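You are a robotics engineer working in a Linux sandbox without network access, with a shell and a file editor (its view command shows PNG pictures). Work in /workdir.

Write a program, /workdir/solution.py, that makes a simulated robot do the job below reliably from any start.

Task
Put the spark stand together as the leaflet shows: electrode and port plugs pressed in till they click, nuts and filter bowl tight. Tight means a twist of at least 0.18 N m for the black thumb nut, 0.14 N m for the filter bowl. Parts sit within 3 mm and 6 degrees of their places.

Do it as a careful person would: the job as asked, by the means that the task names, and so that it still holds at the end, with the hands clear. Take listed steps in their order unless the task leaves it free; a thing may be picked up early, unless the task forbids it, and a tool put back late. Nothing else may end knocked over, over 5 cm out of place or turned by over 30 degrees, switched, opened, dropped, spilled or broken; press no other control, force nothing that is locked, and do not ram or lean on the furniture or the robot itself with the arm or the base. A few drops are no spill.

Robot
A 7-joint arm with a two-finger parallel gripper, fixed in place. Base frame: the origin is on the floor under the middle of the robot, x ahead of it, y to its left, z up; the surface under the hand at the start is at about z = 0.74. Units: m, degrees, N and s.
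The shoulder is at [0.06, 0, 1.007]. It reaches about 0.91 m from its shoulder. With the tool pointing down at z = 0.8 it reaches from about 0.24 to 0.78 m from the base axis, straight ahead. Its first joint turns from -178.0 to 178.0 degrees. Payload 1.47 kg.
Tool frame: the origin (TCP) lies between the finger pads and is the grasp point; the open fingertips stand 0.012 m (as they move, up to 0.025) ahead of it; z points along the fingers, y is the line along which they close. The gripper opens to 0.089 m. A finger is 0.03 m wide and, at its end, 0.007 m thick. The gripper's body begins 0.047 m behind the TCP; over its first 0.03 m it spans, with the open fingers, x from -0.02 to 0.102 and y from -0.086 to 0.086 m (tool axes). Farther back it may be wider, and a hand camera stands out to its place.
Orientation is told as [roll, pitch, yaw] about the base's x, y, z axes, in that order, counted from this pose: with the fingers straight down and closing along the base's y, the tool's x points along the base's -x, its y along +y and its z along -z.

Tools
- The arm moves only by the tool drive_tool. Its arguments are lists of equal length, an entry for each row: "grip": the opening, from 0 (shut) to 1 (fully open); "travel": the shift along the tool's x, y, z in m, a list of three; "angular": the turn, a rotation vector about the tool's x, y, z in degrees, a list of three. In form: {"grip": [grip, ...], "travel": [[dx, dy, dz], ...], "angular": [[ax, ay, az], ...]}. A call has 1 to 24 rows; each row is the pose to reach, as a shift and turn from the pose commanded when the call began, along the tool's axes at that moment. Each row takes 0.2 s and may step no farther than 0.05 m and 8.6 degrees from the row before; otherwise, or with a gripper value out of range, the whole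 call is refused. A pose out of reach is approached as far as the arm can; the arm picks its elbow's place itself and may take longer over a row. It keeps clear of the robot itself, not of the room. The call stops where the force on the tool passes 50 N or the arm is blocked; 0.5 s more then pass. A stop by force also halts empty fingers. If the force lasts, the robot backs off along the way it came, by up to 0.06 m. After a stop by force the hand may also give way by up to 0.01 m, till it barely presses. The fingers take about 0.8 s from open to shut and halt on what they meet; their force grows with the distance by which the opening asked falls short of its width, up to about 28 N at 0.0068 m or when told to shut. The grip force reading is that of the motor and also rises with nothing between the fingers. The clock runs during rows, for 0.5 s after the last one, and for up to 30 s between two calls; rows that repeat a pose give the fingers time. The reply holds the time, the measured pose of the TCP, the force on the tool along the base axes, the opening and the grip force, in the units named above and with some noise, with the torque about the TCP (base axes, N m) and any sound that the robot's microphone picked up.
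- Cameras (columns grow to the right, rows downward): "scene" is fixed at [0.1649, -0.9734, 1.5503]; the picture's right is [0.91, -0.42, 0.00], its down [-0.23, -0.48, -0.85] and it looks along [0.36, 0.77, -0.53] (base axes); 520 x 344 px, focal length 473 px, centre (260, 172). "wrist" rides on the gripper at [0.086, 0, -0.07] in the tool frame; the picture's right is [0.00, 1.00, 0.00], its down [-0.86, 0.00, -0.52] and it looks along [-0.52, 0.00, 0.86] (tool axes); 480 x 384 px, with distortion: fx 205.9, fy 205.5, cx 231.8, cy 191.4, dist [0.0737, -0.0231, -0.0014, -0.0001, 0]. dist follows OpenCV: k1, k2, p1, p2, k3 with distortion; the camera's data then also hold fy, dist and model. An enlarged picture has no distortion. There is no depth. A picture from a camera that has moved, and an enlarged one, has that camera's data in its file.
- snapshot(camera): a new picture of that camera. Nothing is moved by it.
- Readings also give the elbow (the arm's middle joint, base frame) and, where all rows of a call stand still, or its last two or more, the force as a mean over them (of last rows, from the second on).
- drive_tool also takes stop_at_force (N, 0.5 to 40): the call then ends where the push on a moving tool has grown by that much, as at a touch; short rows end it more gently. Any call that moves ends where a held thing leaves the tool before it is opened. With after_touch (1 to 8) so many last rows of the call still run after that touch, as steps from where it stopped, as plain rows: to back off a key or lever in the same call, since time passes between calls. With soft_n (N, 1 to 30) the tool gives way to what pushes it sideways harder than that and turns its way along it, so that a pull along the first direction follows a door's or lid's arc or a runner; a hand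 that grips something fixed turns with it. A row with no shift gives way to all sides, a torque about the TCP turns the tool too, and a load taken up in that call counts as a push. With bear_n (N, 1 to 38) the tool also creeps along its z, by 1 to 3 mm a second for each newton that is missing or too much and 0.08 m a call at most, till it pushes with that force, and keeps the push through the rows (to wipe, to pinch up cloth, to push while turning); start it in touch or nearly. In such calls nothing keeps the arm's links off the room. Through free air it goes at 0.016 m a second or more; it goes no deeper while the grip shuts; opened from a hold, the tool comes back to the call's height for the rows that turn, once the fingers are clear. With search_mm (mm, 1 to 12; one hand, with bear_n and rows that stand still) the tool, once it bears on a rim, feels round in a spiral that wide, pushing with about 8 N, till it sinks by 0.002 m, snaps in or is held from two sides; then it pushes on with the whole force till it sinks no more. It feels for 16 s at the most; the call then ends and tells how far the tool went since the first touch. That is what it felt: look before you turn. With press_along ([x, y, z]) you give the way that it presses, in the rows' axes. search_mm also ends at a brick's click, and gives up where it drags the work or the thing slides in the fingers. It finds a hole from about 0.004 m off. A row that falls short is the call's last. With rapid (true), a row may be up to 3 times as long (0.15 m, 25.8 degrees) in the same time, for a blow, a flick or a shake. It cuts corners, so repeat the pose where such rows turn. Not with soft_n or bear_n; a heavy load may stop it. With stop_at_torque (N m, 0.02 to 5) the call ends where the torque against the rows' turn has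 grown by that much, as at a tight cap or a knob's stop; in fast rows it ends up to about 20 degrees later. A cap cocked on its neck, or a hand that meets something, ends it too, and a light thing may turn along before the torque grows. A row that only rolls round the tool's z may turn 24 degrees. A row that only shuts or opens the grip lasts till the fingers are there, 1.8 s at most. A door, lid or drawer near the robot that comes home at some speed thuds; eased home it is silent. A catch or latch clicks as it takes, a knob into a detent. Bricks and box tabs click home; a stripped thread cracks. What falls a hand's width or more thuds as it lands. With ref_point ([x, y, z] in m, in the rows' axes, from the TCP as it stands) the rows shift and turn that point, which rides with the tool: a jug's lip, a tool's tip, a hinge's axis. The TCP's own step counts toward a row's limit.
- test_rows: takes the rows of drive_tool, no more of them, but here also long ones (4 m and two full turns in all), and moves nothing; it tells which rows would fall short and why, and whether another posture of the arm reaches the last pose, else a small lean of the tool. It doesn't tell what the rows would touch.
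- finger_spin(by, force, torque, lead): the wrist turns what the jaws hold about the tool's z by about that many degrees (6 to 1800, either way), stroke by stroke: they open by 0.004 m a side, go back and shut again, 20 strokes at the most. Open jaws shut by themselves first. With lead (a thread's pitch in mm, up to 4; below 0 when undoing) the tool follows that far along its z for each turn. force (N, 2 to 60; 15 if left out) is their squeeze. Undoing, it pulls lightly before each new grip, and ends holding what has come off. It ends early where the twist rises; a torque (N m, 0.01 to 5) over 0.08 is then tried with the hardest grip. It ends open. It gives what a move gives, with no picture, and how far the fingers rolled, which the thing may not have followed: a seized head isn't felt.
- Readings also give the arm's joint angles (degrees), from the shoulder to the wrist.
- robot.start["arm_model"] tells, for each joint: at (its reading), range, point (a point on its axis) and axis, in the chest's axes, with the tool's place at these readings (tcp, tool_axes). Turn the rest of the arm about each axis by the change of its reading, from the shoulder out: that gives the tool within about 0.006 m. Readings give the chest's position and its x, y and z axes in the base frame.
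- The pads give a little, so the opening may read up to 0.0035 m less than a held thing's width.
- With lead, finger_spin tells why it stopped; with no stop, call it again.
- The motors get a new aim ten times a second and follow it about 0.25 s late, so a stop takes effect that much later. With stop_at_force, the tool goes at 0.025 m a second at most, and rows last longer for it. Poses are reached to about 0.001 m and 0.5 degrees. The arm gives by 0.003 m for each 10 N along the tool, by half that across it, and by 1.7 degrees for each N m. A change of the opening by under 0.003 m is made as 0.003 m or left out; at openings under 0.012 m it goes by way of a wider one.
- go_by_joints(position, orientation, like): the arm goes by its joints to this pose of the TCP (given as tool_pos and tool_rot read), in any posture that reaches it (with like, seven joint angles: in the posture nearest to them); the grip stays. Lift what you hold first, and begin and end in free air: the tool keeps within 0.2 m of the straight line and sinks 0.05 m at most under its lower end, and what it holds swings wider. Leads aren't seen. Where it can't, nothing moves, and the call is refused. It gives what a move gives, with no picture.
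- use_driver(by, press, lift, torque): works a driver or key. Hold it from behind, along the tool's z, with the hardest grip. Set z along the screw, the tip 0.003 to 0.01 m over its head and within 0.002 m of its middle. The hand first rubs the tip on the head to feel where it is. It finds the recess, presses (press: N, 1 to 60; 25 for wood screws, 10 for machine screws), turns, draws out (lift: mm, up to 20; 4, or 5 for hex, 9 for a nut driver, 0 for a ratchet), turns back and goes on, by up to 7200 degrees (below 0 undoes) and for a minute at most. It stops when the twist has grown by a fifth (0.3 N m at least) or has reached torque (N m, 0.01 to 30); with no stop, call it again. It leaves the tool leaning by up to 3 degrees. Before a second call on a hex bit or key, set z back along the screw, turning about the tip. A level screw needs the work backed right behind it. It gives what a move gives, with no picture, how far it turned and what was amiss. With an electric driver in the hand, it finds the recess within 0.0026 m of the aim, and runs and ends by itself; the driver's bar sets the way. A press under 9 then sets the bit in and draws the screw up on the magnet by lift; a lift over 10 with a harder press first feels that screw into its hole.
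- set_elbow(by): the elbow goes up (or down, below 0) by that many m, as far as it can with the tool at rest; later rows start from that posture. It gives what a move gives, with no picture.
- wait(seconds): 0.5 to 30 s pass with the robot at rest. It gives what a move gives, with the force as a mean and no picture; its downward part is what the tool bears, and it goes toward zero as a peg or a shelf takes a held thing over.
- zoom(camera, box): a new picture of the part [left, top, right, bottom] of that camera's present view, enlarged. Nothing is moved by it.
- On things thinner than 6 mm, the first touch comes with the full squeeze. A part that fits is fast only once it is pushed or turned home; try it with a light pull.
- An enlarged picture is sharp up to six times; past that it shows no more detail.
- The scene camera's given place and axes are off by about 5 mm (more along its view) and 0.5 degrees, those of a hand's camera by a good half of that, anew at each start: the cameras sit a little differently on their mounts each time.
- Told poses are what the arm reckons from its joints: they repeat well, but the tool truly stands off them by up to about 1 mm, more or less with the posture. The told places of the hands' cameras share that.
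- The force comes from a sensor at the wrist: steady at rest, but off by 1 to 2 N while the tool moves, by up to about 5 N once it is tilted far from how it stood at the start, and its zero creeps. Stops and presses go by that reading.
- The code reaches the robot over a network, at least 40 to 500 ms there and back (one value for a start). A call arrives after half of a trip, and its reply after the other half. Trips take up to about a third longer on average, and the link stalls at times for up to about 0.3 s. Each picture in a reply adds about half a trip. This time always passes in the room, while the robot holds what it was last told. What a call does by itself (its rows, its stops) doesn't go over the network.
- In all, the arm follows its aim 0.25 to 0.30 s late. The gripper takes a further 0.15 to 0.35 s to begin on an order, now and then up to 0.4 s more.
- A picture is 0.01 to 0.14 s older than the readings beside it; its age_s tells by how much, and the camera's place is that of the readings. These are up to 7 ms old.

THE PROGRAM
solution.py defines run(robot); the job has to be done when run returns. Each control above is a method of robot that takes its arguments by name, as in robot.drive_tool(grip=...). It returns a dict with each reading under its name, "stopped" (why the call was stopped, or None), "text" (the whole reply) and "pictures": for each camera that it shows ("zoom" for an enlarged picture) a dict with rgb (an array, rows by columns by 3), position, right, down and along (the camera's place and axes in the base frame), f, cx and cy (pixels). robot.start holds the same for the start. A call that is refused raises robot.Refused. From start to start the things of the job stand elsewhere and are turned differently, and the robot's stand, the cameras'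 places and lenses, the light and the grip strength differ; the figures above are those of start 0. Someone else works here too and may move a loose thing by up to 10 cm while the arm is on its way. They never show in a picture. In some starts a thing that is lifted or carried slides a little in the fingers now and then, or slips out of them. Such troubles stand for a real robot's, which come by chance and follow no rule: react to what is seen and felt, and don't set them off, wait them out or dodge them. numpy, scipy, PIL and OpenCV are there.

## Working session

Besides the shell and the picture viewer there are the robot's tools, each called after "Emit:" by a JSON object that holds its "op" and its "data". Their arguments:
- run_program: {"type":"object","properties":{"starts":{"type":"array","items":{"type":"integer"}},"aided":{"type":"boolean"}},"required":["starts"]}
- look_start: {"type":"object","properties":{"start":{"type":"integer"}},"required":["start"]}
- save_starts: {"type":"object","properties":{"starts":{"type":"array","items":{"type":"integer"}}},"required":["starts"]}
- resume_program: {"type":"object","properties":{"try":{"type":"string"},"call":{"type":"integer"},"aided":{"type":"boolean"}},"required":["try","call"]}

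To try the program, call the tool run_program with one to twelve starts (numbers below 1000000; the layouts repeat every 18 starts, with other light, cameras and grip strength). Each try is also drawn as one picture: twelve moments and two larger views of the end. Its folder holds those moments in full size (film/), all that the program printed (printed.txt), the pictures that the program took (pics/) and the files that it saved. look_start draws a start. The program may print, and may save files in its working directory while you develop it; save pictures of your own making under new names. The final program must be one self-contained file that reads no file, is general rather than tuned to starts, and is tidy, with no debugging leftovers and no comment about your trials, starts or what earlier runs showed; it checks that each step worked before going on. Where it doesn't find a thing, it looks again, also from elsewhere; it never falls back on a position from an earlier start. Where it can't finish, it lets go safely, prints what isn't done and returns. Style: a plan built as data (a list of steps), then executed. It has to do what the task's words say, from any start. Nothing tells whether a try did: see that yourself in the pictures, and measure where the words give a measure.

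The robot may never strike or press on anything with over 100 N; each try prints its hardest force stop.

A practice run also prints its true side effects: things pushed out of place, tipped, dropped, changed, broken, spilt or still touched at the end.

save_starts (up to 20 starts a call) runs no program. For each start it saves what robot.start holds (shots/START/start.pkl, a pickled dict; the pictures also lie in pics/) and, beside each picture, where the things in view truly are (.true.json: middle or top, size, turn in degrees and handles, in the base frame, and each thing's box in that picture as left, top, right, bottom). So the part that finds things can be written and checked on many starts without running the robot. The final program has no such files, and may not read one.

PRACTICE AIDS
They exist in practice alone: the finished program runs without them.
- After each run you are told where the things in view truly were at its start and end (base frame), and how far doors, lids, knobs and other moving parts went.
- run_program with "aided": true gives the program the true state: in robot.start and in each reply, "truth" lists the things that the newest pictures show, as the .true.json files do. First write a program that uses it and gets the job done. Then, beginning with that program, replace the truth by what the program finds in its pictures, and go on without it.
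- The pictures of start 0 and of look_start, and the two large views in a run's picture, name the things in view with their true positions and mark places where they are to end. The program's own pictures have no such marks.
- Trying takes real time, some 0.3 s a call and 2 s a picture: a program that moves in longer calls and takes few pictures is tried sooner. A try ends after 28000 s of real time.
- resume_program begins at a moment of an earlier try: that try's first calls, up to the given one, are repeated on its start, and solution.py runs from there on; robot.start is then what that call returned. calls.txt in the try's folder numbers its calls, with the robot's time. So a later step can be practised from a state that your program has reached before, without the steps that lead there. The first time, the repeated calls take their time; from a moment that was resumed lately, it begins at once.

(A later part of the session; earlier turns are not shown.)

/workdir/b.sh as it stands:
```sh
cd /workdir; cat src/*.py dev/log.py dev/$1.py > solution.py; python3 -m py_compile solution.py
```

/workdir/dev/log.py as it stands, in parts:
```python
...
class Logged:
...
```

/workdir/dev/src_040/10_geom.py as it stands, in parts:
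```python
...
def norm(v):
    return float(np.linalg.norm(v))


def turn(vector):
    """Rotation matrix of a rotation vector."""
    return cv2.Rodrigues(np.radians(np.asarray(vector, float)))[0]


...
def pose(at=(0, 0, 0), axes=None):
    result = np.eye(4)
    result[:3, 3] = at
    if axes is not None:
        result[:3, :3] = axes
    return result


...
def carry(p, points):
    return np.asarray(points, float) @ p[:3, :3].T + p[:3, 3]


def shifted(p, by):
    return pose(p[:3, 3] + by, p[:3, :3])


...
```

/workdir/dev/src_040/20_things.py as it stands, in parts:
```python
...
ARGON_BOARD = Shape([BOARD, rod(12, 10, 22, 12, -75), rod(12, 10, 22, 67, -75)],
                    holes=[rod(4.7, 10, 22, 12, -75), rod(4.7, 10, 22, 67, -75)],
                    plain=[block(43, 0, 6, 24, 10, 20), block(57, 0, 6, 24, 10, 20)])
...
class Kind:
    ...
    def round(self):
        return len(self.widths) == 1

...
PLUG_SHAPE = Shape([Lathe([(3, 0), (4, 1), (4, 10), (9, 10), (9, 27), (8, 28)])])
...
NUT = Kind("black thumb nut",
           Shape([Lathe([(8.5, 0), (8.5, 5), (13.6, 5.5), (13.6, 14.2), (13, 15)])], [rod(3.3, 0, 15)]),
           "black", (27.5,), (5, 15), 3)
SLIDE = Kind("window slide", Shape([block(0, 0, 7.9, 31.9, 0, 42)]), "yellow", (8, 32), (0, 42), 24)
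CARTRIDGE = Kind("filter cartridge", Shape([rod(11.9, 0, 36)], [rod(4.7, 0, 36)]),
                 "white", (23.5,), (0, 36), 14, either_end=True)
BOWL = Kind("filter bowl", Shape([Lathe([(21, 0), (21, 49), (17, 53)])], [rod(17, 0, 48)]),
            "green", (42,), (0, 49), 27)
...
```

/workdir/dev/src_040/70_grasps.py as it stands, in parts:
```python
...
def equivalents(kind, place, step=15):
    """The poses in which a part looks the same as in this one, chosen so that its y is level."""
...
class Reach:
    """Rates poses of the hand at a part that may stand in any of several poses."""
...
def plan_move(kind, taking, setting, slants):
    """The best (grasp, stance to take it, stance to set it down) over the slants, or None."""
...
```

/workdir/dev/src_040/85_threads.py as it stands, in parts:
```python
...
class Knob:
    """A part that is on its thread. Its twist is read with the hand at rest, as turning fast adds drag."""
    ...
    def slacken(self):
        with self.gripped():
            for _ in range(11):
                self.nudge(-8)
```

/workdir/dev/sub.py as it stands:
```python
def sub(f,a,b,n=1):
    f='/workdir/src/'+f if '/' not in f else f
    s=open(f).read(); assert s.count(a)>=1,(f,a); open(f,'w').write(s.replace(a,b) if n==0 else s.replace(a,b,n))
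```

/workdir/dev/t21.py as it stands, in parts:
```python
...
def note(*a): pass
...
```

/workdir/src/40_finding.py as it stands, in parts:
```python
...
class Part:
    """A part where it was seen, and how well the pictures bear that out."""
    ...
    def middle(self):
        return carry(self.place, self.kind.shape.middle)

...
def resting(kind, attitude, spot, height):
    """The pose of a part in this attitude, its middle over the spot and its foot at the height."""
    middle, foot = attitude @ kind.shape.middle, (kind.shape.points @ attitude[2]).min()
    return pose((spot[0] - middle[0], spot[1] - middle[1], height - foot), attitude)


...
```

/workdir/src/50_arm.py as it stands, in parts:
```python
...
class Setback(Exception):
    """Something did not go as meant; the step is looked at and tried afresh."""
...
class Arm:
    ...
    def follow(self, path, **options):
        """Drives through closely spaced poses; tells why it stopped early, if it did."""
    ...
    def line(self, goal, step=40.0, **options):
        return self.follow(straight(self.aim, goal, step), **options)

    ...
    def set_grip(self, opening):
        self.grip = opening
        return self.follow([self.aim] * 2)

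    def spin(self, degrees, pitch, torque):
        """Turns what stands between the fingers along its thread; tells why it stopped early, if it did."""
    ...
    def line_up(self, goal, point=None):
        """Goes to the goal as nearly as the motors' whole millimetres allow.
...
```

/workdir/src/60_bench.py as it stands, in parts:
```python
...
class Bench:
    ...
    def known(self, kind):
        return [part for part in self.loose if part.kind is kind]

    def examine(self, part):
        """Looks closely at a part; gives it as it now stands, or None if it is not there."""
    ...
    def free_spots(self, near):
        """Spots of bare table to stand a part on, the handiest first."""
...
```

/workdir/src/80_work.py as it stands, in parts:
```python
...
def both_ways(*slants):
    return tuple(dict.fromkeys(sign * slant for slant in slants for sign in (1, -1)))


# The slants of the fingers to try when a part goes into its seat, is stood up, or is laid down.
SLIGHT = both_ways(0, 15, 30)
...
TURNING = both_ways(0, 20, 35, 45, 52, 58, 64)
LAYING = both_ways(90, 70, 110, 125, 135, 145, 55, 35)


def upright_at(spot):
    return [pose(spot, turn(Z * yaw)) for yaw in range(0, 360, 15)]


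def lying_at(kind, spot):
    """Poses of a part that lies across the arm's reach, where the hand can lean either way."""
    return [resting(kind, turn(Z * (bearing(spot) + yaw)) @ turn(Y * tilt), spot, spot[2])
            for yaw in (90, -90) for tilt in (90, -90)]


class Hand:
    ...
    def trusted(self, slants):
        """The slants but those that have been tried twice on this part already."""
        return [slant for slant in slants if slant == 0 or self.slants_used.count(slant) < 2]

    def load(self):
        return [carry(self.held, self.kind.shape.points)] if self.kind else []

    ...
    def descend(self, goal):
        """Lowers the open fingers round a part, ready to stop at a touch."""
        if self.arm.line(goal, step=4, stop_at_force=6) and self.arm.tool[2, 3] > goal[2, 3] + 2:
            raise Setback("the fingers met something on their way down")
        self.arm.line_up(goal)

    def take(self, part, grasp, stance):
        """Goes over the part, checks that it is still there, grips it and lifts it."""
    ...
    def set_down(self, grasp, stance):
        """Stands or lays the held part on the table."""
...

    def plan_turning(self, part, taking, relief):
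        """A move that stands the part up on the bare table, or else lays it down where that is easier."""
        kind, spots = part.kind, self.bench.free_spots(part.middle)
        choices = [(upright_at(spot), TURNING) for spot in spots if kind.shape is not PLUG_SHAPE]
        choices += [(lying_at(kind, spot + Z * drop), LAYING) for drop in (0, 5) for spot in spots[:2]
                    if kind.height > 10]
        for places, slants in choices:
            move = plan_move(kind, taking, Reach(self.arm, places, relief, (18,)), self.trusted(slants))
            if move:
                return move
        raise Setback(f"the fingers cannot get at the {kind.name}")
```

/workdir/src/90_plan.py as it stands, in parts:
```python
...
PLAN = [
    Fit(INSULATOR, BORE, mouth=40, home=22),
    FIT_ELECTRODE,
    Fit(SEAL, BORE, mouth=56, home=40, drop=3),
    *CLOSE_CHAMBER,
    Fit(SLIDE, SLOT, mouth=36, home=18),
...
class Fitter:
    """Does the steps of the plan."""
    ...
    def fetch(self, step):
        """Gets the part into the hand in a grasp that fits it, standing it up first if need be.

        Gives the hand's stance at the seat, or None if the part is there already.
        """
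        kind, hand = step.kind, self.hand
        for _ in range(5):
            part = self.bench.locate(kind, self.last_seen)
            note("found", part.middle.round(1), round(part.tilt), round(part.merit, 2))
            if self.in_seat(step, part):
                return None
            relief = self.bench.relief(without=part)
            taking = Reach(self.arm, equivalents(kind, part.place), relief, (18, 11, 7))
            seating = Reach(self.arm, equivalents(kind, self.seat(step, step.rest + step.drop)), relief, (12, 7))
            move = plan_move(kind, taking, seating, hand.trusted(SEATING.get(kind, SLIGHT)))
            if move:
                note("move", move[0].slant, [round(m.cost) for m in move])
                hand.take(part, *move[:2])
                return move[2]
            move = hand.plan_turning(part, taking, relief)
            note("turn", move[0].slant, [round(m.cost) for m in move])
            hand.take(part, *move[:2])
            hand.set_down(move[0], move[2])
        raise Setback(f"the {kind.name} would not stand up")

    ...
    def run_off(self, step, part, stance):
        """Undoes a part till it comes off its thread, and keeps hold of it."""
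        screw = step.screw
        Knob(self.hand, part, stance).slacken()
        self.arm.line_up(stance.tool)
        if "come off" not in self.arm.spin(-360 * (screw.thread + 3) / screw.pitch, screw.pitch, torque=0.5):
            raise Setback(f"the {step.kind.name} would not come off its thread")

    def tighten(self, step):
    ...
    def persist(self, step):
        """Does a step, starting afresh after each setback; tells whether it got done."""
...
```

```bash
cd /workdir; grep -n -B7 -A1 "SETBACK the fingers met" runs/041_start58/log.txt | cut -c1-250 | head -24; grep -n -A12 "SETBACK the fingers met" runs/041_start58/log.txt | tail -12 | cut -c1-200;  grep -n -A26 "SETBACK the fingers met" runs/041_start58/log.txt | tail -14 | cut -c1-220; for s in 36 37 50 57 58 59; do grep -h "come off" runs/041_start$s/log.txt | grep -o "'by': [-0-9.]*\|'fingers rolled': [-0-9.]*" | tr '\n' ' '; echo; done; grep -c FORCED runs/041_start5[89]/log.txt; grep -h "^# hold\|^# spun" runs/041_start{56,60,61,62}/log.txt | cut -c1-100
```

```text
803-665 zoom {'camera': 'wrist', 'box': [127.646, 83.594, 342.303, 255.319]}
804-# found [408.9 -28.8 744.7] 0 0.87
805-# move 0 [24, 4, 3]
806-666 1752.6 drive {'n': 15, 'g': 70.0, 'd': [17.8, -1.6, 66.2]} -> [408.2, -28.6, 781.1] [-0.1, -0.2, 169.9] F[0.44, 0.04, 0.21] T[-0.03, 0.07, 0.0] o70.6 g0.1 q[17, 0, -22, 154, 0, 27, 5] 
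807-667 zoom {'camera': 'wrist', 'box': [115.934, 121.705, 354.302, 312.4]}
808-# recheck [ 0.24 -0.22 -0.01] 0.81
809-668 1754.6 drive {'n': 5, 'g': 70.0, 'd': [0.3, 0.1, 16.2], 'stop_at_force': 6} -> [409.2, -29.1, 773.4] [-0.2, -0.1, 169.9] F[-0.1, -0.3, 1.7] T[0.0, 0.07, 0.01] o70.6 g0.1 q[17, 2, -22, 154, 2, 25, 4] {'stopped': "stopped in row 5: touch"}
810:# SETBACK the fingers met something on their way down
811-669 1755.9 drive {'n': 3, 'g': 70.0, 'd': [-0.1, -0.1, -30.0]} -> [408.8, -28.2, 803.0] [0.1, 0.0, 170.0] F[-0.03, 0.32, 0.32] T[-0.06, 0.01, -0.01] o70.6 g0.0 q[17, -5, -22, 153, -4, 31, 8] 
--
816-673 zoom {'camera': 'wrist', 'box': [126.891, 84.61, 341.58, 256.362]}
817-# found [408.8 -28.9 744.8] 0 0.84
818-# move 0 [24, 4, 3]
819-674 1768.5 drive {'n': 15, 'g': 70.0, 'd': [4.0, 0.0, 48.3]} -> [408.4, -28.9, 781.6] [-0.3, -0.2, 170.1] F[0.25, 0.42, 0.44] T[-0.08, 0.02, 0.0] o70.6 g0.0 q[8, 0, -13, 154, 1, 27, 4] 
820-675 zoom {'camera': 'wrist', 'box': [116.282, 121.954, 353.914, 312.06]}
821-# recheck [ 0.39  0.07 -0.01] 0.81
822-676 1770.5 drive {'n': 5, 'g': 70.0, 'd': [0.3, -0.1, 16.2], 'stop_at_force': 6} -> [409.5, -28.7, 772.9] [-0.3, -0.2, 170.1] F[0.0, 0.2, 0.0] T[-0.04, 0.0, -0.01] o70.6 g0.2 q[8, 2, -13, 153, 2, 25, 4] {'stopped': "stopped in row 5: touch"}
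823:# SETBACK the fingers met something on their way down
824-677 1771.8 drive {'n': 3, 'g': 70.0, 'd': [-0.1, -0.2, -30.0]} -> [409.1, -29.1, 802.6] [-0.1, 0.1, 170.1] F[0.2, 0.2, 0.42] T[-0.03, 0.07, 0.0] o70.6 g0.1 q[8, -4, -13, 153, -2, 31, 6] 
824-677 1771.8 drive {'n': 3, 'g': 70.0, 'd': [-0.1, -0.2, -30.0]} -> [409.1, -29.1, 802.6] [-0.1, 0.1, 170.1] F[0.2, 0.2, 0.42] T[-0.03, 0.07, 0.0] o70.6 g0.1 q[8, -4, -13, 153, -2, 31, 6] 
825-# ===== sample table plate
826-678 1773.4 drive {'n': 4, 'g': 70.0, 'd': [-21.1, 2.0, -24.6]} -> [388.1, -27.1, 827.1] [0.0, 4.9, 176.0] F[0.06, 0.19, 0.0] T[0.02, 0.04, -0.01] o70.6 g0.1 q[7, -16, -13, 160, -6, 30, 4] 
827-679 zoom {'camera': 'wrist', 'box': [126.975, 83.088, 342.074, 255.167]}
828-680 1777.4 drive {'n': 15, 'g': 70.0, 'd': [21.0, 8.7, -0.4]} -> [408.1, -37.4, 829.6] [0.0, -14.9, 85.9] F[0.63, 0.52, -0.24] T[-0.07, 0.06, 0.03] o70.6 g0.0 q[-1, -7, -12, 150, 20, 41, 65] 
829-681 zoom {'camera': 'wrist', 'box': [126.583, 83.256, 341.204, 254.953]}
830-# found [408.8 -28.9 744.5] 0 0.88
831-# move 0 [24, 4, 3]
832-682 1783.7 drive {'n': 15, 'g': 70.0, 'd': [4.3, -0.0, 49.1]} -> [408.2, -28.8, 780.6] [-0.1, -0.1, 169.9] F[0.36, 0.27, 0.07] T[-0.05, 0.05, -0.01] o70.6 g0.1 q[3, 0, -8, 154, 0, 26, 5] 
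833-683 zoom {'camera': 'wrist', 'box': [115.566, 121.985, 354.284, 312.96]}
834-# recheck [ 0.16  0.14 -0.  ] 0.78
835-684 1785.7 drive {'n': 5, 'g': 70.0, 'd': [0.2, -0.1, 16.1], 'stop_at_force': 6} -> [408.5, -29.0, 764.8] [-0.1, -0.1, 169.9] F[0.4, 0.0, 0.5] T[-0.02, 0.06, 0.01] o70.6 g0.0 q[3, 3, -8, 154, 1, 2
836-685 1787.0 drive {'n': 3, 'g': 70.0, 'd': [0.0, 0.0, 0.0]} -> [408.5, -29.0, 765.0] [-0.1, -0.1, 169.9] F[0.45, -0.02, 0.31] T[-0.03, 0.06, 0.01] o70.6 g0.0 q[3, 3, -8, 154, 1, 23, 4] 
837-686 1789.2 drive {'n': 2, 'g': 0.0, 'd': [0.0, 0.0, 0.0]} -> [408.4, -29.1, 765.0] [-0.1, 0.0, 169.9] F[0.3, -0.01, 0.67] T[-0.01, -0.11, 0.0] o51.8 g28.0 q[3, 3, -8, 154, 1, 23, 4] 
838-687 1790.5 drive {'n': 3, 'g': 0.0, 'd': [0.0, -0.0, -22.0]} -> [408.7, -29.1, 786.8] [-0.1, -0.1, 169.9] F[-0.06, 0.21, -2.76] T[-0.04, 0.05, -0.01] o51.8 g27.7 q[3, -1, -8, 154, 0, 28, 5] 
839-688 1795.1 drive {'n': 19, 'g': 0.0, 'd': [169.9, -180.4, -82.5]} -> [607.6, 119.0, 868.9] [0.1, -0.2, -88.5] F[0.5, -0.07, -3.04] T[0.01, 0.06, 0.0] o51.8 g28.5 q[9, 23, 4, 104, -2, 54, -78] 
840-689 zoom {'camera': 'wrist', 'box': [116.483, 139.014, 354.116, 329.121]}
841-# held [0.7 0.2 0.1] 0.9 [ 0.6  0.2  0.2 -0.2] 0.9 
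842-690 zoom {'camera': 'wrist', 'box': [96.111, 88.112, 372.453, 309.185]}
843-# base [0.1 0.2 0.1] -0.07 0.94
844-691 1797.8 drive {'n': 3, 'g': 0.0, 'd': [-0.9, -0.1, 5.5]} -> [607.5, 118.3, 863.5] [-0.3, 0.1, -88.0] F[0.5, 0.37, -3.52] T[-0.09, 0.07, 0.0] o51.8 g27.9 q[8, 24, 4, 103, -2, 53, -79] 
845-# miss [-0.13  0.05]
846-692 1803.1 drive {'n': 22, 'g': 0.0, 'd': [-0.1, 0.1, 32.5], 'stop_at_force': 4} -> [607.7, 118.6, 834.0] [-0.3, 0.1, -88.0] F[0.2, 0.0, -2.0] T[0.03, 0.02, 0.0] o51.8 g28.0 q[10, 26, 2, 105, -1, 49, -79] {'stopped':
847-# left -0.2
848-693 1804.4 drive {'n': 3, 'g': 0.0, 'd': [0.0, -0.0, -2.0]} -> [607.9, 117.9, 836.1] [-0.3, 0.1, -88.0] F[0.12, -0.02, -3.18] T[0.01, 0.01, -0.01] o51.8 g27.7 q[10, 26, 2, 105, -1, 50, -79] 
849-# push [ 0.12 -0.02 -3.18]
'by': -1430.0 'fingers rolled': -360.0 'by': -1440.0 'fingers rolled': -540.0 
'by': -1460.0 'fingers rolled': -720.0 'by': -1430.0 'fingers rolled': -540.0 
'by': -650.0 'fingers rolled': -130.0 'by': -1430.0 'fingers rolled': -360.0 
'by': -1430.0 'fingers rolled': -540.0 'by': -1440.0 'fingers rolled': -360.0 
'by': -1420.0 'fingers rolled': -540.0 'by': -1610.0 'fingers rolled': -540.0 
'by': -1640.0 'fingers rolled': -900.0 'by': -1430.0 'fingers rolled': -540.0 
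runs/041_start58/log.txt:1
runs/041_start59/log.txt:1
# spun -109
# spun -140
# hold True [14 16 29 20 40]
# hold True [ -6 -13  19  24  20]
# spun -54
# hold True [24 22]
# spun -123
# spun -136
# hold True [-5  4  8 17 35 33]
# hold True [ -4 -11  -5   8   8  22  38]
# spun -54
# hold True [26 23]
# spun -108
# spun -139
# hold True [ 3 19 23 27]
# hold True [ -6  -7 -17  18  14  23  37]
# spun -54
# hold True [22 23]
# spun -111
# spun -138
# hold True [-11  11  21  22]
# hold True [-6  0 10 21 25]
# spun -53
# hold True [25 22]
```

```bash
cd /workdir; cat dev/t21.py | head -40; ls dev; sed -n 500,520p runs/041_start52/calls.txt | cut -c1-120; grep -n "finger_spin" runs/041_start52/calls.txt | cut -c1-120
```

```text
import json,glob,sys,numpy as np
from PIL import Image
src=''.join(open(f).read() for f in sorted(glob.glob('src/*.py')))
def note(*a): pass
exec(src)
def load(f):
    d=json.load(open(f)); d['rgb']=np.array(Image.open(f[:-5]+'.png').convert('RGB')); return d
def truth(n):
    out={}
    for f in glob.glob(f'shots/{n%18}/pics/*.true.json'):
        d=json.load(open(f)); d=d['things'] if isinstance(d,dict) else d
        for t in d:
            if 'board' in t['name']: out[t['name']]=np.array(t['centre'][:2])*1000
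    return list(out.values())
for run in sorted(sum((glob.glob('runs/%s_start*'%r) for r in sys.argv[1:]),[])):
    fs=sorted(glob.glob(f'{run}/pics/*_zoom.json'))[:9]; pics=[load(f) for f in fs]
    L=open(f'{run}/log.txt').read().split('\n')
    zs=[l for l in L[:24] if ' zoom ' in l]
    i=[i for i,l in enumerate(zs) if '[0.0, 0.0, 480.0, 384.0]' in l][-1]
    cast=colour_cast(pics[0]['rgb'])
    V=[View(p,told_pose(p)@inverse(CAMERA_ON_TOOL),88.9,np.eye(4),cast) for p in pics]
    view=V[i]; ups=iter(V[i+1:]); out=[]; T=truth(int(run.split('start')[1]))
    for score,rough in find_slabs(view,("wood",),(190,230),BOARD_THICKNESS,2):
        views=[view,next(ups)]
        err=lambda p:min([norm(p[:2,3]-t) for t in T]+[99])
        a,s=fit_standing(Shape([BOARD]),rough,views,(10,6,4,2))
        b,s2=max((fit_standing(Shape([BOARD]),shifted(rough,(x,y,0)),views,(5,3,2)) for x in (-7,0,7) for y in (-7,0,7)),key=lambda f:f[1])
        out.append(f"{err(rough):.0f} {err(a):.0f}({s:.2f}) {err(b):.0f}({s2:.2f})")
    print(run[-2:],' | '.join(out),end=' || ')
base.py
baseD.pkl
baseD2.pkl
br.sh
bump.py
cal.pkl
collect.py
colours.pkl
colours.py
hold.py
kp.py
ld.py
lg.sh
log.py
mbase.py
mbase2.py
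measure.py
mont.py
mparts.py
nutlab.py
reg.py
reg2.py
sec.sh
src_017
src_032
src_040
st.sh
stat.py
sub.py
t1.py
t10.py
t2.py
t20.py
t21.py
t3.py
t4.py
t5.py
t6.py
t7.py
t8.py
t9.py
tri.py
x1.py
x10.py
x11.py
x2.py
x3.py
x4.py
x5.py
x6.py
x7.py
x8.py
x9.py
z.png
500 1269.8 s drive_tool
501 1271.3 s drive_tool
502 1272.9 s drive_tool
503 1274.5 s drive_tool
504 1276.1 s drive_tool
505 1277.8 s drive_tool
506 1279.3 s drive_tool
507 1280.9 s drive_tool
508 1282.5 s drive_tool
509 1284.1 s drive_tool
510 1286.1 s drive_tool
511 1289.9 s drive_tool
512 1355.0 s finger_spin
513 1430.9 s finger_spin
514 1496.6 s finger_spin
515 1498.2 s drive_tool
516 1499.8 s drive_tool
517 1503.5 s drive_tool
518 1503.9 s zoom
519 1507.0 s drive_tool
520 1507.4 s zoom
191:191 493.4 s finger_spin
192:192 555.0 s finger_spin
193:193 576.3 s finger_spin
225:225 703.4 s finger_spin
226:226 764.9 s finger_spin
227:227 786.2 s finger_spin
512:512 1355.0 s finger_spin
513:513 1430.9 s finger_spin
514:514 1496.6 s finger_spin
541:541 1560.7 s finger_spin
568:568 1624.5 s finger_spin
634:634 1778.4 s finger_spin
662:662 1843.9 s finger_spin
```

```bash
cd /workdir; wc -l dev/x*.py; cat dev/x9.py | head -50; grep -l "fitted" dev/x*.py; sed -n 272,282p runs/041_start53/log.txt | cut -c1-170
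```

```text
   12 dev/x1.py
   32 dev/x10.py
   24 dev/x11.py
   32 dev/x2.py
   34 dev/x3.py
   16 dev/x4.py
    9 dev/x5.py
    8 dev/x6.py
    7 dev/x7.py
   29 dev/x8.py
   22 dev/x9.py
  225 total
CAM=dict(position=[-0.0765,-0.6804,1.7119],right=[0.7103,-0.7039,0.0],down=[-0.4519,-0.4561,-0.7667],along=[0.5396,0.5446,-0.6421],f=472.6)
def run(robot):
    global LOG
    LOG=Logged(robot)
    if 'arm_model' not in robot.start: Kinematics.__init__=lambda s,st:None
    arm=Arm(LOG); A=hand_axes(yaw_and_tilt(arm.tool)[0]); pics=[]
    def px(p):
        d=np.array(p)/1000-CAM['position']; z=d@CAM['along']; return np.array([d@CAM['right'],d@CAM['down']])/z*CAM['f']+(260,172), z*1000/CAM['f']
    def track():
        c,mm=px((658.6,61.3,795)); w=np.array([43,28.5]); 
        pics.append(LOG.zoom(camera='scene',box=[*(c-w),*(c+w)])['pictures']['zoom']['rgb'])
        return [(t['name'][:2],t['yaw']) for t in LOG.now if t['name'][:5] in ('coppe','seali','ceram','brass','sampl','spark')]
    print(track())
    for k in range(10):
        c=np.array([(660,101.3,0),(657.2,21.2,0)][k%2],float)
        arm.grip=40; arm.glide(pose(c+Z*872,A)); arm.check_aim(); arm.line(pose(c+Z*845,A),step=4,stop_at_force=6); z=arm.torque[2]
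        arm.set_grip(0); arm.follow([arm.aim]*4,soft_n=1); arm.lose_aim(); T=[]; arm.heard=''
        for _ in range(6):
            arm.follow([arm.aim@pose(axes=turn(Z*7.5))]*3); T.append(round(100*(arm.torque[2]-z))); y=track()
        arm.set_grip(40); arm.glide(shifted(arm.aim,Z*27))
        print(T[1::2],arm.heard,' '.join(f'{a}{b:.0f}' for a,b in y))
    pickle.dump(pics,open('zooms.pkl','wb'))
dev/x4.py
203 zoom {'camera': 'wrist', 'box': [185.805, 175.393, 282.152, 252.47]}
# recheck [ 0.58 -0.29  0.  ] 0.82
204 542.3 drive {'n': 7, 'g': 46.0, 'd': [0.1, -0.3, 24.4], 'stop_at_force': 6} -> [229.1, -665.1, 777.6] [-0.1, -0.1, 59.9] F[-0.1, 0.2, 0.6] T[-0.05, -0.03, 0.01] o46.1
205 543.5 drive {'n': 3, 'g': 46.0, 'd': [0.0, 0.0, 0.0]} -> [229.0, -665.3, 778.0] [-0.1, 0.0, 59.9] F[-0.01, 0.27, 0.59] T[-0.04, -0.01, 0.01] o46.1 g0.1 q[-61, 60, -27
206 545.2 drive {'n': 2, 'g': 0.0, 'd': [0.0, 0.0, 0.0]} -> [229.1, -665.3, 777.9] [-0.1, -0.1, 59.9] F[0.11, 0.3, 0.65] T[-0.05, -0.03, 0.01] o26.1 g27.6 q[-61, 60, -27,
207 546.4 drive {'n': 3, 'g': 0.0, 'd': [-0.0, 0.0, -22.0]} -> [228.8, -665.3, 799.9] [-0.1, 0.0, 59.9] F[0.06, 0.33, 0.15] T[-0.05, -0.01, 0.0] o26.1 g28.0 q[-61, 58, -2
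208 547.9 drive {'n': 15, 'g': 0.0, 'd': [-240.6, -46.3, -72.2]} -> [262.8, -625.6, 848.2] [0.0, 0.1, 74.8] F[-0.2, 0.1, 0.3] T[-0.02, -0.04, 0.01] o0.0 g18.6 q[-54, 47, 
# SETBACK the arm was stopped on its way: stopped in row 5: the held thing left the tool; the commanded pose is now the measured one
209 549.1 drive {'n': 3, 'g': 0.0, 'd': [0.1, 0.0, -30.0]} -> [262.2, -625.4, 878.3] [-0.1, 0.1, 74.7] F[-0.12, 0.23, 0.8] T[0.01, 0.0, 0.0] o0.0 g18.5 q[-55, 45, -28, 70
# ===== black thumb nut
210 551.3 drive {'n': 7, 'g': 0.0, 'd': [-66.4, 8.6, -106.9]} -> [271.6, -559.2, 985.3] [0.0, 30.0, 82.9] F[-0.65, 0.21, 0.14] T[-0.04, -0.08, 0.05] o0.0 g18.6 q[-22, 11,
```

```bash
cd /workdir; cat dev/x4.py; cat > /tmp/p2.py <<'EOF'
exec(open('dev/sub.py').read())
sub('80_work.py','''        """Lowers the open fingers round a part, ready to stop at a touch."""
        if self.arm.line(goal, step=4, stop_at_force=6) and self.arm.tool[2, 3] > goal[2, 3] + 2:
            raise Setback("the fingers met something on their way down")
        self.arm.line_up(goal)
''','''        """Lowers the open fingers round a part; if they touch down just short of the goal, that will do."""
        self.arm.line(goal, step=4, stop_at_force=6)
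        short = self.arm.tool[2, 3] - goal[2, 3]
        if short > 4:
            raise Setback("the fingers met something on their way down")
        self.arm.line_up(shifted(goal, Z * (short + 1)) if short > 2 else goal)
''')
s=open('src/80_work.py').read()
a=s.index('    def plan_turning(')
s=s[:a]+'''    def shift(self, part):
        """Moves a part to the bare table: upright if that can be done, else lying, else on its head.

        Tells whether the fingers could get at it.
        """
        kind, spots, relief = part.kind, self.bench.free_spots(part.middle), self.bench.relief(without=part)
        taking = Reach(self.arm, equivalents(kind, part.place), relief, GAPS)
        choices = [(upright_at(spot), TURNING) for spot in spots if kind.shape is not PLUG_SHAPE]
        choices += [(lying_at(kind, spot + Z * drop), LAYING) for drop in (0, 5) for spot in spots[:2]
                    if kind.height > 10]
        choices += [(inverted_at(kind, spot), OVERTURNED) for spot in spots if part.tilt > 150]
        for places, slants in choices:
            move = plan_move(kind, taking, Reach(self.arm, places, relief, (18,)), self.trusted(slants))
            if move:
                note("turn", kind.name, move[0].slant, [round(m.cost) for m in move])
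                self.take(part, *move[:2])
                self.set_down(move[0], move[2])
                return True
        return False

    def make_room(self, part):
        """Moves the nearest loose part that may be keeping the fingers from this one."""
        def gap(other):
            return norm(other.middle - part.middle) - other.kind.shape.reach - part.kind.shape.reach

        for other in sorted(self.bench.loose, key=gap):
            if other is not part and gap(other) < 45:
                other = self.bench.examine(other)
                if other is None or self.shift(other):
                    return
        raise Setback(f"the fingers cannot get at the {part.kind.name}")
'''
open('src/80_work.py','w').write(s)
sub('80_work.py','''LAYING = both_ways(90, 70, 110, 125, 135, 145, 55, 35)
''','''LAYING = both_ways(90, 70, 110, 125, 135, 145, 55, 35)
OVERTURNED = (180, *both_ways(165, 150))
GAPS = (18, 11, 7)          # how much wider than a part the fingers may come down round it
''')
sub('80_work.py','''# The slants of the fingers to try when a part goes into its seat, is stood up, or is laid down.''','''# The slants of the fingers to try when a part goes into its seat, is stood up, is laid down or is on its head.''')
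sub('80_work.py','''def lying_at(kind, spot):''','''def inverted_at(kind, spot):
    return [place @ pose(kind.height * Z, turn(Y * 180)) for place in upright_at(spot)]


def lying_at(kind, spot):''')
sub('90_plan.py','equivalents(kind, part.place), relief, (18, 11, 7))','equivalents(kind, part.place), relief, GAPS)')
sub('90_plan.py','''            move = hand.plan_turning(part, taking, relief)
            note("turn", move[0].slant, [round(m.cost) for m in move])
            hand.take(part, *move[:2])
            hand.set_down(move[0], move[2])
''','''            if not hand.shift(part):
                hand.make_room(part)
''')
EOF
python3 /tmp/p2.py; sh b.sh x1; cat dev/reg2.py | head -30
```

```text
def _run(robot):
    robot.start=dict(robot.start,pictures=robot.snapshot(camera="wrist")["pictures"])
    f=Fitter(robot,PLAN[6:7]); lab=Lab(f.arm)
    lab.track(0); print(lab.prev)
    for by in (900,900,260): lab.spin(0,by)
    f.hand.rise(60)
    f.bench.base=pose((646.5,9.5,740),turn(Z*-92.0))
    f.bench.fitted=[Part(s.kind,pose((*s.at,s.home))) for s in PLAN[:6]]
    def screw_home(self, step, part):
        lab.go(1,851.5); lab.track(1); print(lab.prev)
        for by in (900,900,260): lab.spin(1,by)
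    Fitter.screw_home=screw_home
    f.persist(PLAN[6]); print('calls',LOG.n)
    for k in range(5):
        for i in (0,1):
            lab.go(i); lab.curve(i,((8,5 if k<2 else 4,0.45),(-2,2,0.6)))
import pickle,cv2,numpy as np,sys,glob
rows=[]
for d in sorted(glob.glob('runs/%s_start*'%sys.argv[1])):
    z=pickle.load(open(d+'/zooms.pkl','rb')); a,b=z[0][0],z[1][0]; k=z[0][1]
    ga,gb=[cv2.GaussianBlur(cv2.cvtColor(x,cv2.COLOR_RGB2GRAY).astype(np.float32),(0,0),1) for x in (a,b)]
    rows.append(cv2.resize(np.hstack([a,np.dstack([ga,gb,gb]).astype(np.uint8)]),None,fx=.5,fy=.5,interpolation=cv2.INTER_AREA))
    hsv=cv2.cvtColor(a,cv2.COLOR_RGB2HSV); m=np.uint8((hsv[...,1]<45)&(hsv[...,2]>120)); m=cv2.morphologyEx(m,cv2.MORPH_OPEN,np.ones((5,5)))
    n,lab,st,c=cv2.connectedComponentsWithStats(m); i=1+np.argmin([np.hypot(*(c[j]-(260,160)))+1e3*(st[j,4]<2000) for j in range(1,n)])
    mask=cv2.dilate(np.uint8(lab==i),np.ones((7,7)))&cv2.erode(np.uint8(abs(ga-gb)<45),np.ones((9,9)))
    w=np.eye(2,3,dtype=np.float32); cc,w=cv2.findTransformECC(ga,gb,w,cv2.MOTION_TRANSLATION,(3,50,1e-5),mask,1)
    print(d[-2:],(w[:,2]*k).round(2),round(cc,3),st[i,4])
```

```bash
cd /workdir; cat > dev/t22.py <<'EOF'
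import glob,pickle,time,numpy as np
src=''.join(open(f).read() for f in sorted(glob.glob('src/*.py')))
def note(*a): print('  #',*a)
exec(src)
class R:
    start=pickle.load(open('shots/17/start.pkl','rb'))
f=Fitter(R,PLAN); b=f.bench
b.base=pose((391,-496,740),turn(Z*-51)); b.boards=[(ARGON_BOARD,pose((205,-700,740),turn(Z*-135)))]
print(carry(b.boards[0][1],[(12,-75,0),(67,-75,0)]))
nut=Part(NUT,pose((190,-636,765),turn(X*180)))
b.loose=[nut,Part(SLIDE,pose((170,-735,750),turn(Z*-135))),Part(CARTRIDGE,pose((174,-684,750))),Part(BOWL,resting(BOWL,turn(Z*105)@turn(Y*90),(181,-586),750))]
b.free_spots=lambda near:[np.array(p,float) for p in ((150,-430,740),(260,-330,740),(30,-480,740),(400,-250,740))]
class Stop(Exception): pass
def take(part,g,s): b.loose.remove(part); f.hand.kind=part.kind
def put(g,s): p=Part(f.hand.kind,s.tool@g.held); b.loose.append(p); print('  ->',p.kind.name,p.middle.round(),round(p.tilt))
f.hand.take=take; f.hand.set_down=put; b.examine=lambda p:p
for k in range(3):
    t=time.time(); n=b.known(NUT)[0]
    if not f.hand.shift(n): print('room'); f.hand.make_room(n)
    print(round(time.time()-t,1),'s')
EOF
python3 dev/t22.py
```

```text
[[ 143.48171004 -655.45227279  740.        ]
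 [ 104.59083707 -694.34314575  740.        ]]
  # turn black thumb nut 180 [28, 3, 0]
  -> black thumb nut [ 150. -430.  748.] 180
5.4 s
  # turn black thumb nut -125 [33, 19, 5]
  -> black thumb nut [ 150. -430.  759.] 90
4.2 s
  # turn black thumb nut -45 [32, 13, 5]
  -> black thumb nut [ 150. -430.  748.] 0
1.4 s
```

```bash
cd /workdir; sed -i 's/        for _ in range(5):\n            part = self.bench.locate/XX/' src/90_plan.py; python3 - <<'EOF'
exec(open('dev/sub.py').read())
sub('90_plan.py','''        for _ in range(5):
            part = self.bench.locate''','''        for _ in range(7):
            part = self.bench.locate''')
EOF
cat > dev/x12.py <<'EOF'
def nut53(robot):
    f=Fitter(robot,PLAN[6:]); f.bench.base=pose((391,-496,740),turn(Z*-51))
    f.bench.fitted={s:Part(s.kind,pose((*s.at,s.home))) for s in PLAN[:6]}
    f.arm.grip=46
    Fitter.run_down=lambda *a:(_ for _ in ()).throw(SystemError('seated'))
    print(f.persist(PLAN[6]))
def nut52(robot):
    f=Fitter(robot,PLAN); arm=f.arm; z0=arm.tool[2,3]; home=arm.tool
    def show(tag): print(tag,round(arm.tool[2,3]-z0,1),arm.force[2],arm.torque[2],round(arm.opening,1),[(t['centre'][2],t['yaw']) for t in LOG.now if 'nut' in t['name'] and t['centre'][0]>0.5])
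    def look(): LOG.snapshot(camera='wrist')
    look(); show('start')
    arm.set_grip(0); look(); show('grip')
    arm.line(shifted(arm.aim,Z*4),step=1,stop_at_force=4); look(); show('pull')
    if arm.tool[2,3]-z0>3.3 and arm.force[2]>-2: return
    for k in range(3):
        arm.follow([arm.aim@pose(axes=turn(Z*-8))]*3); look(); show('twist')
        if arm.force[2]>-1.5: return
    arm.set_grip(40); arm.line_up(home)
    for a in (100,230,500):
        print(a,arm.spin(a,1,0.2)); look(); show('in')
        r=arm.spin(-a-400,1,0.5); print(r); look(); show('out')
        if 'come off' in r: return
def run(robot):
    global LOG
    if not robot.start.get('pictures',{}).get('wrist'): robot.start=dict(robot.start,pictures=robot.snapshot(camera="wrist")["pictures"])
    LOG=Logged(robot)
    try: (nut53 if robot.start['tool_pos'][1]<-0.3 else nut52)(LOG)
    except Exception: print(traceback.format_exc()[-300:]); note(traceback.format_exc())
EOF
sh b.sh x12
```

```text
(no output)
```

Emit:
{"op": "resume_program", "data": {"try": "041_start53", "call": 209, "aided": true}}

```text
start 53: the program ran to its end; ended at 738 s after 90 calls; force stops 0; side effects: none; picture: runs/042_start53/film.png
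truly, at the start (base frame, m): spark stand base middle [0.391, -0.496, 0.788], turned -51.0 degrees; ceramic insulator middle [0.649, -0.319, 0.767], turned 83.0 degrees; sealing ring middle [0.531, -0.39, 0.762], turned -136.0 degrees; copper chamber ring middle [0.696, -0.371, 0.762], turned 138.0 degrees; sample table plate middle [0.617, -0.415, 0.764], turned -136.0 degrees; window slide middle [0.17, -0.735, 0.771], turned -135.0 degrees; filter cartridge middle [0.174, -0.684, 0.768], turned -10.0 degrees; brass electrode middle [0.479, -0.343, 0.779], turned -136.0 degrees; black thumb nut middle [0.284, -0.684, 0.757], turned -94.0 degrees; black thumb nut middle [0.209, -0.636, 0.757], turned -31.0 degrees; filter bowl middle [0.171, -0.589, 0.771], turned 104.0 degrees; blue port plug middle [0.303, -0.635, 0.749], turned -131.0 degrees; red port plug middle [0.105, -0.694, 0.766], turned -135.0 degrees; electrode rest middle [0.479, -0.343, 0.759], turned -136.0 degrees
truly, at the end (base frame, m): spark stand base middle [0.391, -0.496, 0.788], turned -51.0 degrees; sealing ring middle [0.366, -0.45, 0.782], turned 168.0 degrees; copper chamber ring middle [0.365, -0.451, 0.797], turned 87.0 degrees; sample table plate middle [0.365, -0.451, 0.813], turned 129.0 degrees; window slide middle [0.17, -0.735, 0.771], turned -135.0 degrees; filter cartridge middle [0.174, -0.684, 0.768], turned -10.0 degrees; brass electrode middle [0.365, -0.45, 0.788], turned -143.0 degrees; black thumb nut middle [0.391, -0.481, 0.83], turned 62.0 degrees; black thumb nut middle [0.34, -0.419, 0.825], turned 102.0 degrees; filter bowl middle [0.181, -0.586, 0.771], turned 15.0 degrees; blue port plug middle [0.303, -0.635, 0.749], turned -131.0 degrees; red port plug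 middle [0.105, -0.694, 0.766], turned -135.0 degrees; electrode rest middle [0.479, -0.343, 0.759], turned -136.0 degrees; spark chamber board middle [0.567, -0.363, 0.75], turned -136.0 degrees; spark stand leaflet middle [0.514, -0.752, 0.873], turned -137.0 degrees; argon line board middle [0.205, -0.7, 0.75], turned -135.0 degrees
<lambda>
    Fitter.run_down=lambda *a:(_ for _ in ()).throw(SystemError('seated'))
                              ~~~~~~~~~~~~~~~~~~~~~^^^^^^^^^^^^^^^^^^^^^^^
  File "solution.py", line 2263, in <genexpr>
    Fitter.run_down=lambda *a:(_ for _ in ()).throw(SystemError('seated'))
SystemError: seated
```

Emit:
{"op": "resume_program", "data": {"try": "041_start52", "call": 514, "aided": true}}

```text
start 52: the program ran to its end; ended at 1506 s after 8 calls; force stops 0; side effects: sk nut1 is still touched; picture: runs/043_start52/film.png
truly, at the start (base frame, m): spark stand base middle [0.535, 0.011, 0.788], turned -11.0 degrees; ceramic insulator middle [0.489, 0.296, 0.767], turned 92.0 degrees; sealing ring middle [0.598, 0.176, 0.762], turned -87.0 degrees; copper chamber ring middle [0.605, 0.326, 0.759], turned -21.0 degrees; sample table plate middle [0.673, 0.225, 0.764], turned -87.0 degrees; window slide middle [0.59, -0.35, 0.771], turned -90.0 degrees; filter cartridge middle [0.622, -0.281, 0.768], turned -10.0 degrees; brass electrode middle [0.529, 0.167, 0.779], turned -87.0 degrees; black thumb nut middle [0.59, -0.164, 0.747], turned 115.0 degrees; black thumb nut middle [0.676, -0.234, 0.757], turned 134.0 degrees; filter bowl middle [0.538, -0.225, 0.771], turned -3.0 degrees; blue port plug middle [0.544, -0.168, 0.749], turned 174.0 degrees; red port plug middle [0.615, -0.384, 0.759],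 turned 153.0 degrees; electrode rest middle [0.529, 0.167, 0.759], turned -87.0 degrees; plug stand middle [0.515, -0.312, 0.756], turned -90.0 degrees; spark chamber board middle [0.601, 0.221, 0.75], turned -87.0 degrees
truly, at the end (base frame, m): spark stand base middle [0.535, 0.011, 0.788], turned -11.0 degrees; sealing ring middle [0.487, 0.03, 0.782], turned -99.0 degrees; copper chamber ring middle [0.487, 0.031, 0.797], turned -109.0 degrees; sample table plate middle [0.486, 0.03, 0.813], turned 171.0 degrees; black thumb nut middle [0.446, 0.038, 0.824], turned 115.0 degrees; black thumb nut middle [0.525, 0.023, 0.83], turned -36.0 degrees; filter bowl middle [0.539, -0.218, 0.771], turned 85.0 degrees; blue port plug middle [0.527, -0.169, 0.754], turned -2.0 degrees; electrode rest middle [0.528, 0.167, 0.759], turned -87.0 degrees; spark chamber board middle [0.601, 0.221, 0.75], turned -87.0 degrees; spark stand leaflet middle [0.856, -0.003, 0.873], turned -93.0 degrees; argon line board middle [0.59, -0.3, 0.75], turned -90.0 degrees; plug stand middle [0.515, -0.312, 0.756], turned -90.0 degrees; plug stand middle [0.515, -0.367, 0.756], turned -90.0 degrees
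start 0.0 0.17 -0.01 39.1 [(0.83, -36.0)]
grip 0.1 0.21 -0.05 26.0 [(0.83, -36.0)]
pull 0.1 0.3 -0.06 26.0 [(0.83, -36.0)]
twist 0.0 0.42 -0.44 27.1 [(0.83, -36.0)]
```

```bash
cd /workdir; cat runs/043_start52/log.txt | cut -c1-330; grep '^#' runs/042_start53/log.txt | cut -c1-90 | grep -v "recheck\|held\|base\|miss"
```

```text
1 snapshot {'camera': 'wrist'}
2 1500.0 drive {'n': 2, 'g': 0.0, 'd': [0.0, 0.0, 0.0]} -> [524.9, 23.0, 852.1] [0.4, 0.8, 168.5] F[0.46, 0.35, 0.21] T[-0.03, 0.06, -0.05] o26.0 g27.4 q[3, 8, 0, 128, -1, 44, 15] 
3 snapshot {'camera': 'wrist'}
4 1502.4 drive {'n': 4, 'g': 0.0, 'd': [0.0, 0.0, -4.0], 'stop_at_force': 4} -> [524.9, 23.0, 852.1] [0.4, 0.8, 168.4] F[0.2, 0.4, 0.3] T[-0.04, 0.07, -0.06] o26.0 g27.4 q[3, 8, 0, 128, -1, 44, 15] {'stopped': "stopped in row 3: touch"}
5 snapshot {'camera': 'wrist'}
6 1504.7 drive {'n': 3, 'g': 0.0, 'd': [0.0, 0.0, 0.0]} -> [525.2, 23.0, 852.0] [0.3, 0.8, 175.8] F[0.34, 1.02, 0.42] T[-0.02, 0.0, -0.44] o27.1 g28.0 q[2, 8, 1, 128, -1, 43, 8] 
7 snapshot {'camera': 'wrist'}
# slabs [0.21, 0.63]
# ===== black thumb nut
# found [ 189.2 -636.5  757.5] 180 0.72
# turn black thumb nut 180 [28, 3, 0]
# untwist [-99.  -1.  10. 101.   0.  80.  -8.]
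# found [  66.7 -505.1  748.2] 180 0.85
# turn black thumb nut -125 [33, 10, 5]
# found [ -32.8 -507.1  752.7] 91 0.8
# move 62 [25, 5, 6]
# left 9.9
# eased -1.6
# untwist [-60.  -7.   3. 108.   0.  79.  -6.]
# seat [0.2 0.8 6.7] 0.78
# Traceback (most recent call last):
```

```bash
cd /workdir; python3 - <<'EOF'
s=open('dev/x12.py').read()
a=s.index("    arm.set_grip(0); look(); show('grip')"); b=s.index("    for a in (100,230,500)")
s=s[:a]+s[b:]
s=s.replace("for a in (100,230,500)","for a in (100,270,500)")
open('dev/x12.py','w').write(s)
EOF
sh b.sh x12
```

```text
(no output)
```

Emit:
{"op": "resume_program", "data": {"try": "041_start52", "call": 514, "aided": true}}

```text
start 52: the program ran to its end; ended at 1519 s after 6 calls; force stops 0; side effects: sk nut1 is still touched; picture: runs/044_start52/film.png
truly, at the start (base frame, m): spark stand base middle [0.535, 0.011, 0.788], turned -11.0 degrees; ceramic insulator middle [0.489, 0.296, 0.767], turned 92.0 degrees; sealing ring middle [0.598, 0.176, 0.762], turned -87.0 degrees; copper chamber ring middle [0.605, 0.326, 0.759], turned -21.0 degrees; sample table plate middle [0.673, 0.225, 0.764], turned -87.0 degrees; window slide middle [0.59, -0.35, 0.771], turned -90.0 degrees; filter cartridge middle [0.622, -0.281, 0.768], turned -10.0 degrees; brass electrode middle [0.529, 0.167, 0.779], turned -87.0 degrees; black thumb nut middle [0.59, -0.164, 0.747], turned 115.0 degrees; black thumb nut middle [0.676, -0.234, 0.757], turned 134.0 degrees; filter bowl middle [0.538, -0.225, 0.771], turned -3.0 degrees; blue port plug middle [0.544, -0.168, 0.749], turned 174.0 degrees; red port plug middle [0.615, -0.384, 0.759], turned 153.0 degrees; electrode rest middle [0.529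, 0.167, 0.759], turned -87.0 degrees; plug stand middle [0.515, -0.312, 0.756], turned -90.0 degrees; spark chamber board middle [0.601, 0.221, 0.75], turned -87.0 degrees
truly, at the end (base frame, m): spark stand base middle [0.535, 0.011, 0.788], turned -11.0 degrees; ceramic insulator middle [0.486, 0.03, 0.779], turned 65.0 degrees; sealing ring middle [0.487, 0.03, 0.782], turned -99.0 degrees; copper chamber ring middle [0.487, 0.031, 0.797], turned -109.0 degrees; sample table plate middle [0.486, 0.03, 0.813], turned 171.0 degrees; window slide middle [0.59, -0.35, 0.771], turned -90.0 degrees; filter cartridge middle [0.622, -0.281, 0.768], turned -10.0 degrees; brass electrode middle [0.486, 0.03, 0.787], turned -98.0 degrees; black thumb nut middle [0.446, 0.038, 0.824], turned 115.0 degrees; black thumb nut middle [0.525, 0.023, 0.836], turned 136.0 degrees; filter bowl middle [0.539, -0.218, 0.771], turned 85.0 degrees; blue port plug middle [0.527, -0.169, 0.754], turned -2.0 degrees; red port plug middle [0.613, -0.383, 0.759], turned 151.0 degrees; electrode rest middle [0.528, 0.167, 0.759], turned -87.0 degrees; spark chamber board middle [0.601, 0.221, 0.75], turned -87.0 degrees; spark stand leaflet middle [0.856, -0.003, 0.873], turned -93.0 degrees
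start 0.0 0.17 -0.01 39.1 [(0.83, -36.0)]
100 
in -0.2 0.39 -0.02 39.1 [(0.83, -135.0)]
it has come off its thread and is still held
out 5.5 -0.2 -0.02 26.0 [(0.836, 136.0)]
```

```bash
cd /workdir; python3 - <<'EOF'
exec(open('dev/sub.py').read())
sub('90_plan.py','''        """Undoes a part till it comes off its thread, and keeps hold of it."""
        screw = step.screw
        Knob(self.hand, part, stance).slacken()
        self.arm.line_up(stance.tool)
        if "come off" not in self.arm.spin(-360 * (screw.thread + 3) / screw.pitch, screw.pitch, torque=0.5):
            raise Setback(f"the {step.kind.name} would not come off its thread")
''','''        """Undoes a part till it comes off its thread, easing it back where it sticks, and keeps hold of it."""
        screw = step.screw
        Knob(self.hand, part, stance).slacken()
        self.arm.line_up(stance.tool)
        for _ in range(3):
            if "come off" in self.arm.spin(-360 * (screw.thread + 3) / screw.pitch, screw.pitch, torque=0.5):
                return
            self.arm.spin(100, screw.pitch, torque=0.2)
        raise Setback(f"the {step.kind.name} would not come off its thread")
''')
EOF
grep -n -B16 "base does not look" runs/041_start52/log.txt | grep "zoom\|SETB\|slabs" | cut -c1-90 | head -30; ls runs/041_start52/pics | tail -40 | grep png | tr '\n' ' '
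```

```text
684-571 zoom {'camera': 'wrist', 'box': [0.0, 0.0, 480.0, 384.0]}
685-# slabs [0.18, 0.69]
686-572 zoom {'camera': 'wrist', 'box': [59.376, 73.763, 227.654, 208.386]}
687-573 zoom {'camera': 'wrist', 'box': [276.262, 82.98, 444.305, 217.414]}
689-575 zoom {'camera': 'wrist', 'box': [111.056, 65.001, 350.166, 256.289]}
691-577 zoom {'camera': 'wrist', 'box': [101.139, 57.745, 359.835, 264.703]}
693-579 zoom {'camera': 'wrist', 'box': [89.104, 46.426, 372.707, 273.309]}
696-582 zoom {'camera': 'wrist', 'box': [116.925, 69.947, 345.988, 253.197]}
698-584 zoom {'camera': 'wrist', 'box': [111.662, 64.667, 350.295, 255.574]}
699:# SETBACK the base does not look as it should
789-665 zoom {'camera': 'wrist', 'box': [0.0, 0.0, 480.0, 384.0]}
790-# slabs [0.17, 0.68]
791-666 zoom {'camera': 'wrist', 'box': [57.308, 74.327, 225.81, 209.129]}
792-667 zoom {'camera': 'wrist', 'box': [276.252, 82.093, 444.63, 216.795]}
794-669 zoom {'camera': 'wrist', 'box': [112.772, 65.166, 351.378, 256.051]}
796-671 zoom {'camera': 'wrist', 'box': [101.529, 58.433, 360.169, 265.345]}
798-673 zoom {'camera': 'wrist', 'box': [88.958, 48.456, 371.971, 274.867]}
801-676 zoom {'camera': 'wrist', 'box': [116.752, 69.494, 345.93, 252.837]}
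803-678 zoom {'camera': 'wrist', 'box': [112.28, 65.665, 350.619, 256.336]}
804:# SETBACK the base does not look as it should
807-681 zoom {'camera': 'wrist', 'box': [0.0, 0.0, 480.0, 384.0]}
808-# slabs [0.23, 0.69]
809-682 zoom {'camera': 'wrist', 'box': [59.253, 73.761, 227.202, 208.12]}
810-683 zoom {'camera': 'wrist', 'box': [277.729, 81.605, 446.6, 216.702]}
812-685 zoom {'camera': 'wrist', 'box': [111.416, 64.647, 349.557, 255.159]}
814-687 zoom {'camera': 'wrist', 'box': [101.967, 57.876, 360.424, 264.642]}
816-689 zoom {'camera': 'wrist', 'box': [88.959, 47.011, 372.822, 274.101]}
819-692 zoom {'camera': 'wrist', 'box': [116.659, 69.963, 345.704, 253.199]}
821-694 zoom {'camera': 'wrist', 'box': [111.917, 65.731, 349.901, 256.118]}
822:# SETBACK the base does not look as it should
728_zoom.png 730_zoom.png 733_zoom.png 735_zoom.png 738_zoom.png 739_zoom.png 740_zoom.png 742_zoom.png 744_zoom.png 746_zoom.png 749_zoom.png 751_zoom.png 754_zoom.png 755_zoom.png 756_zoom.png 758_zoom.png 760_zoom.png 765_zoom.png 769_zoom.png 771_zoom.png 
```

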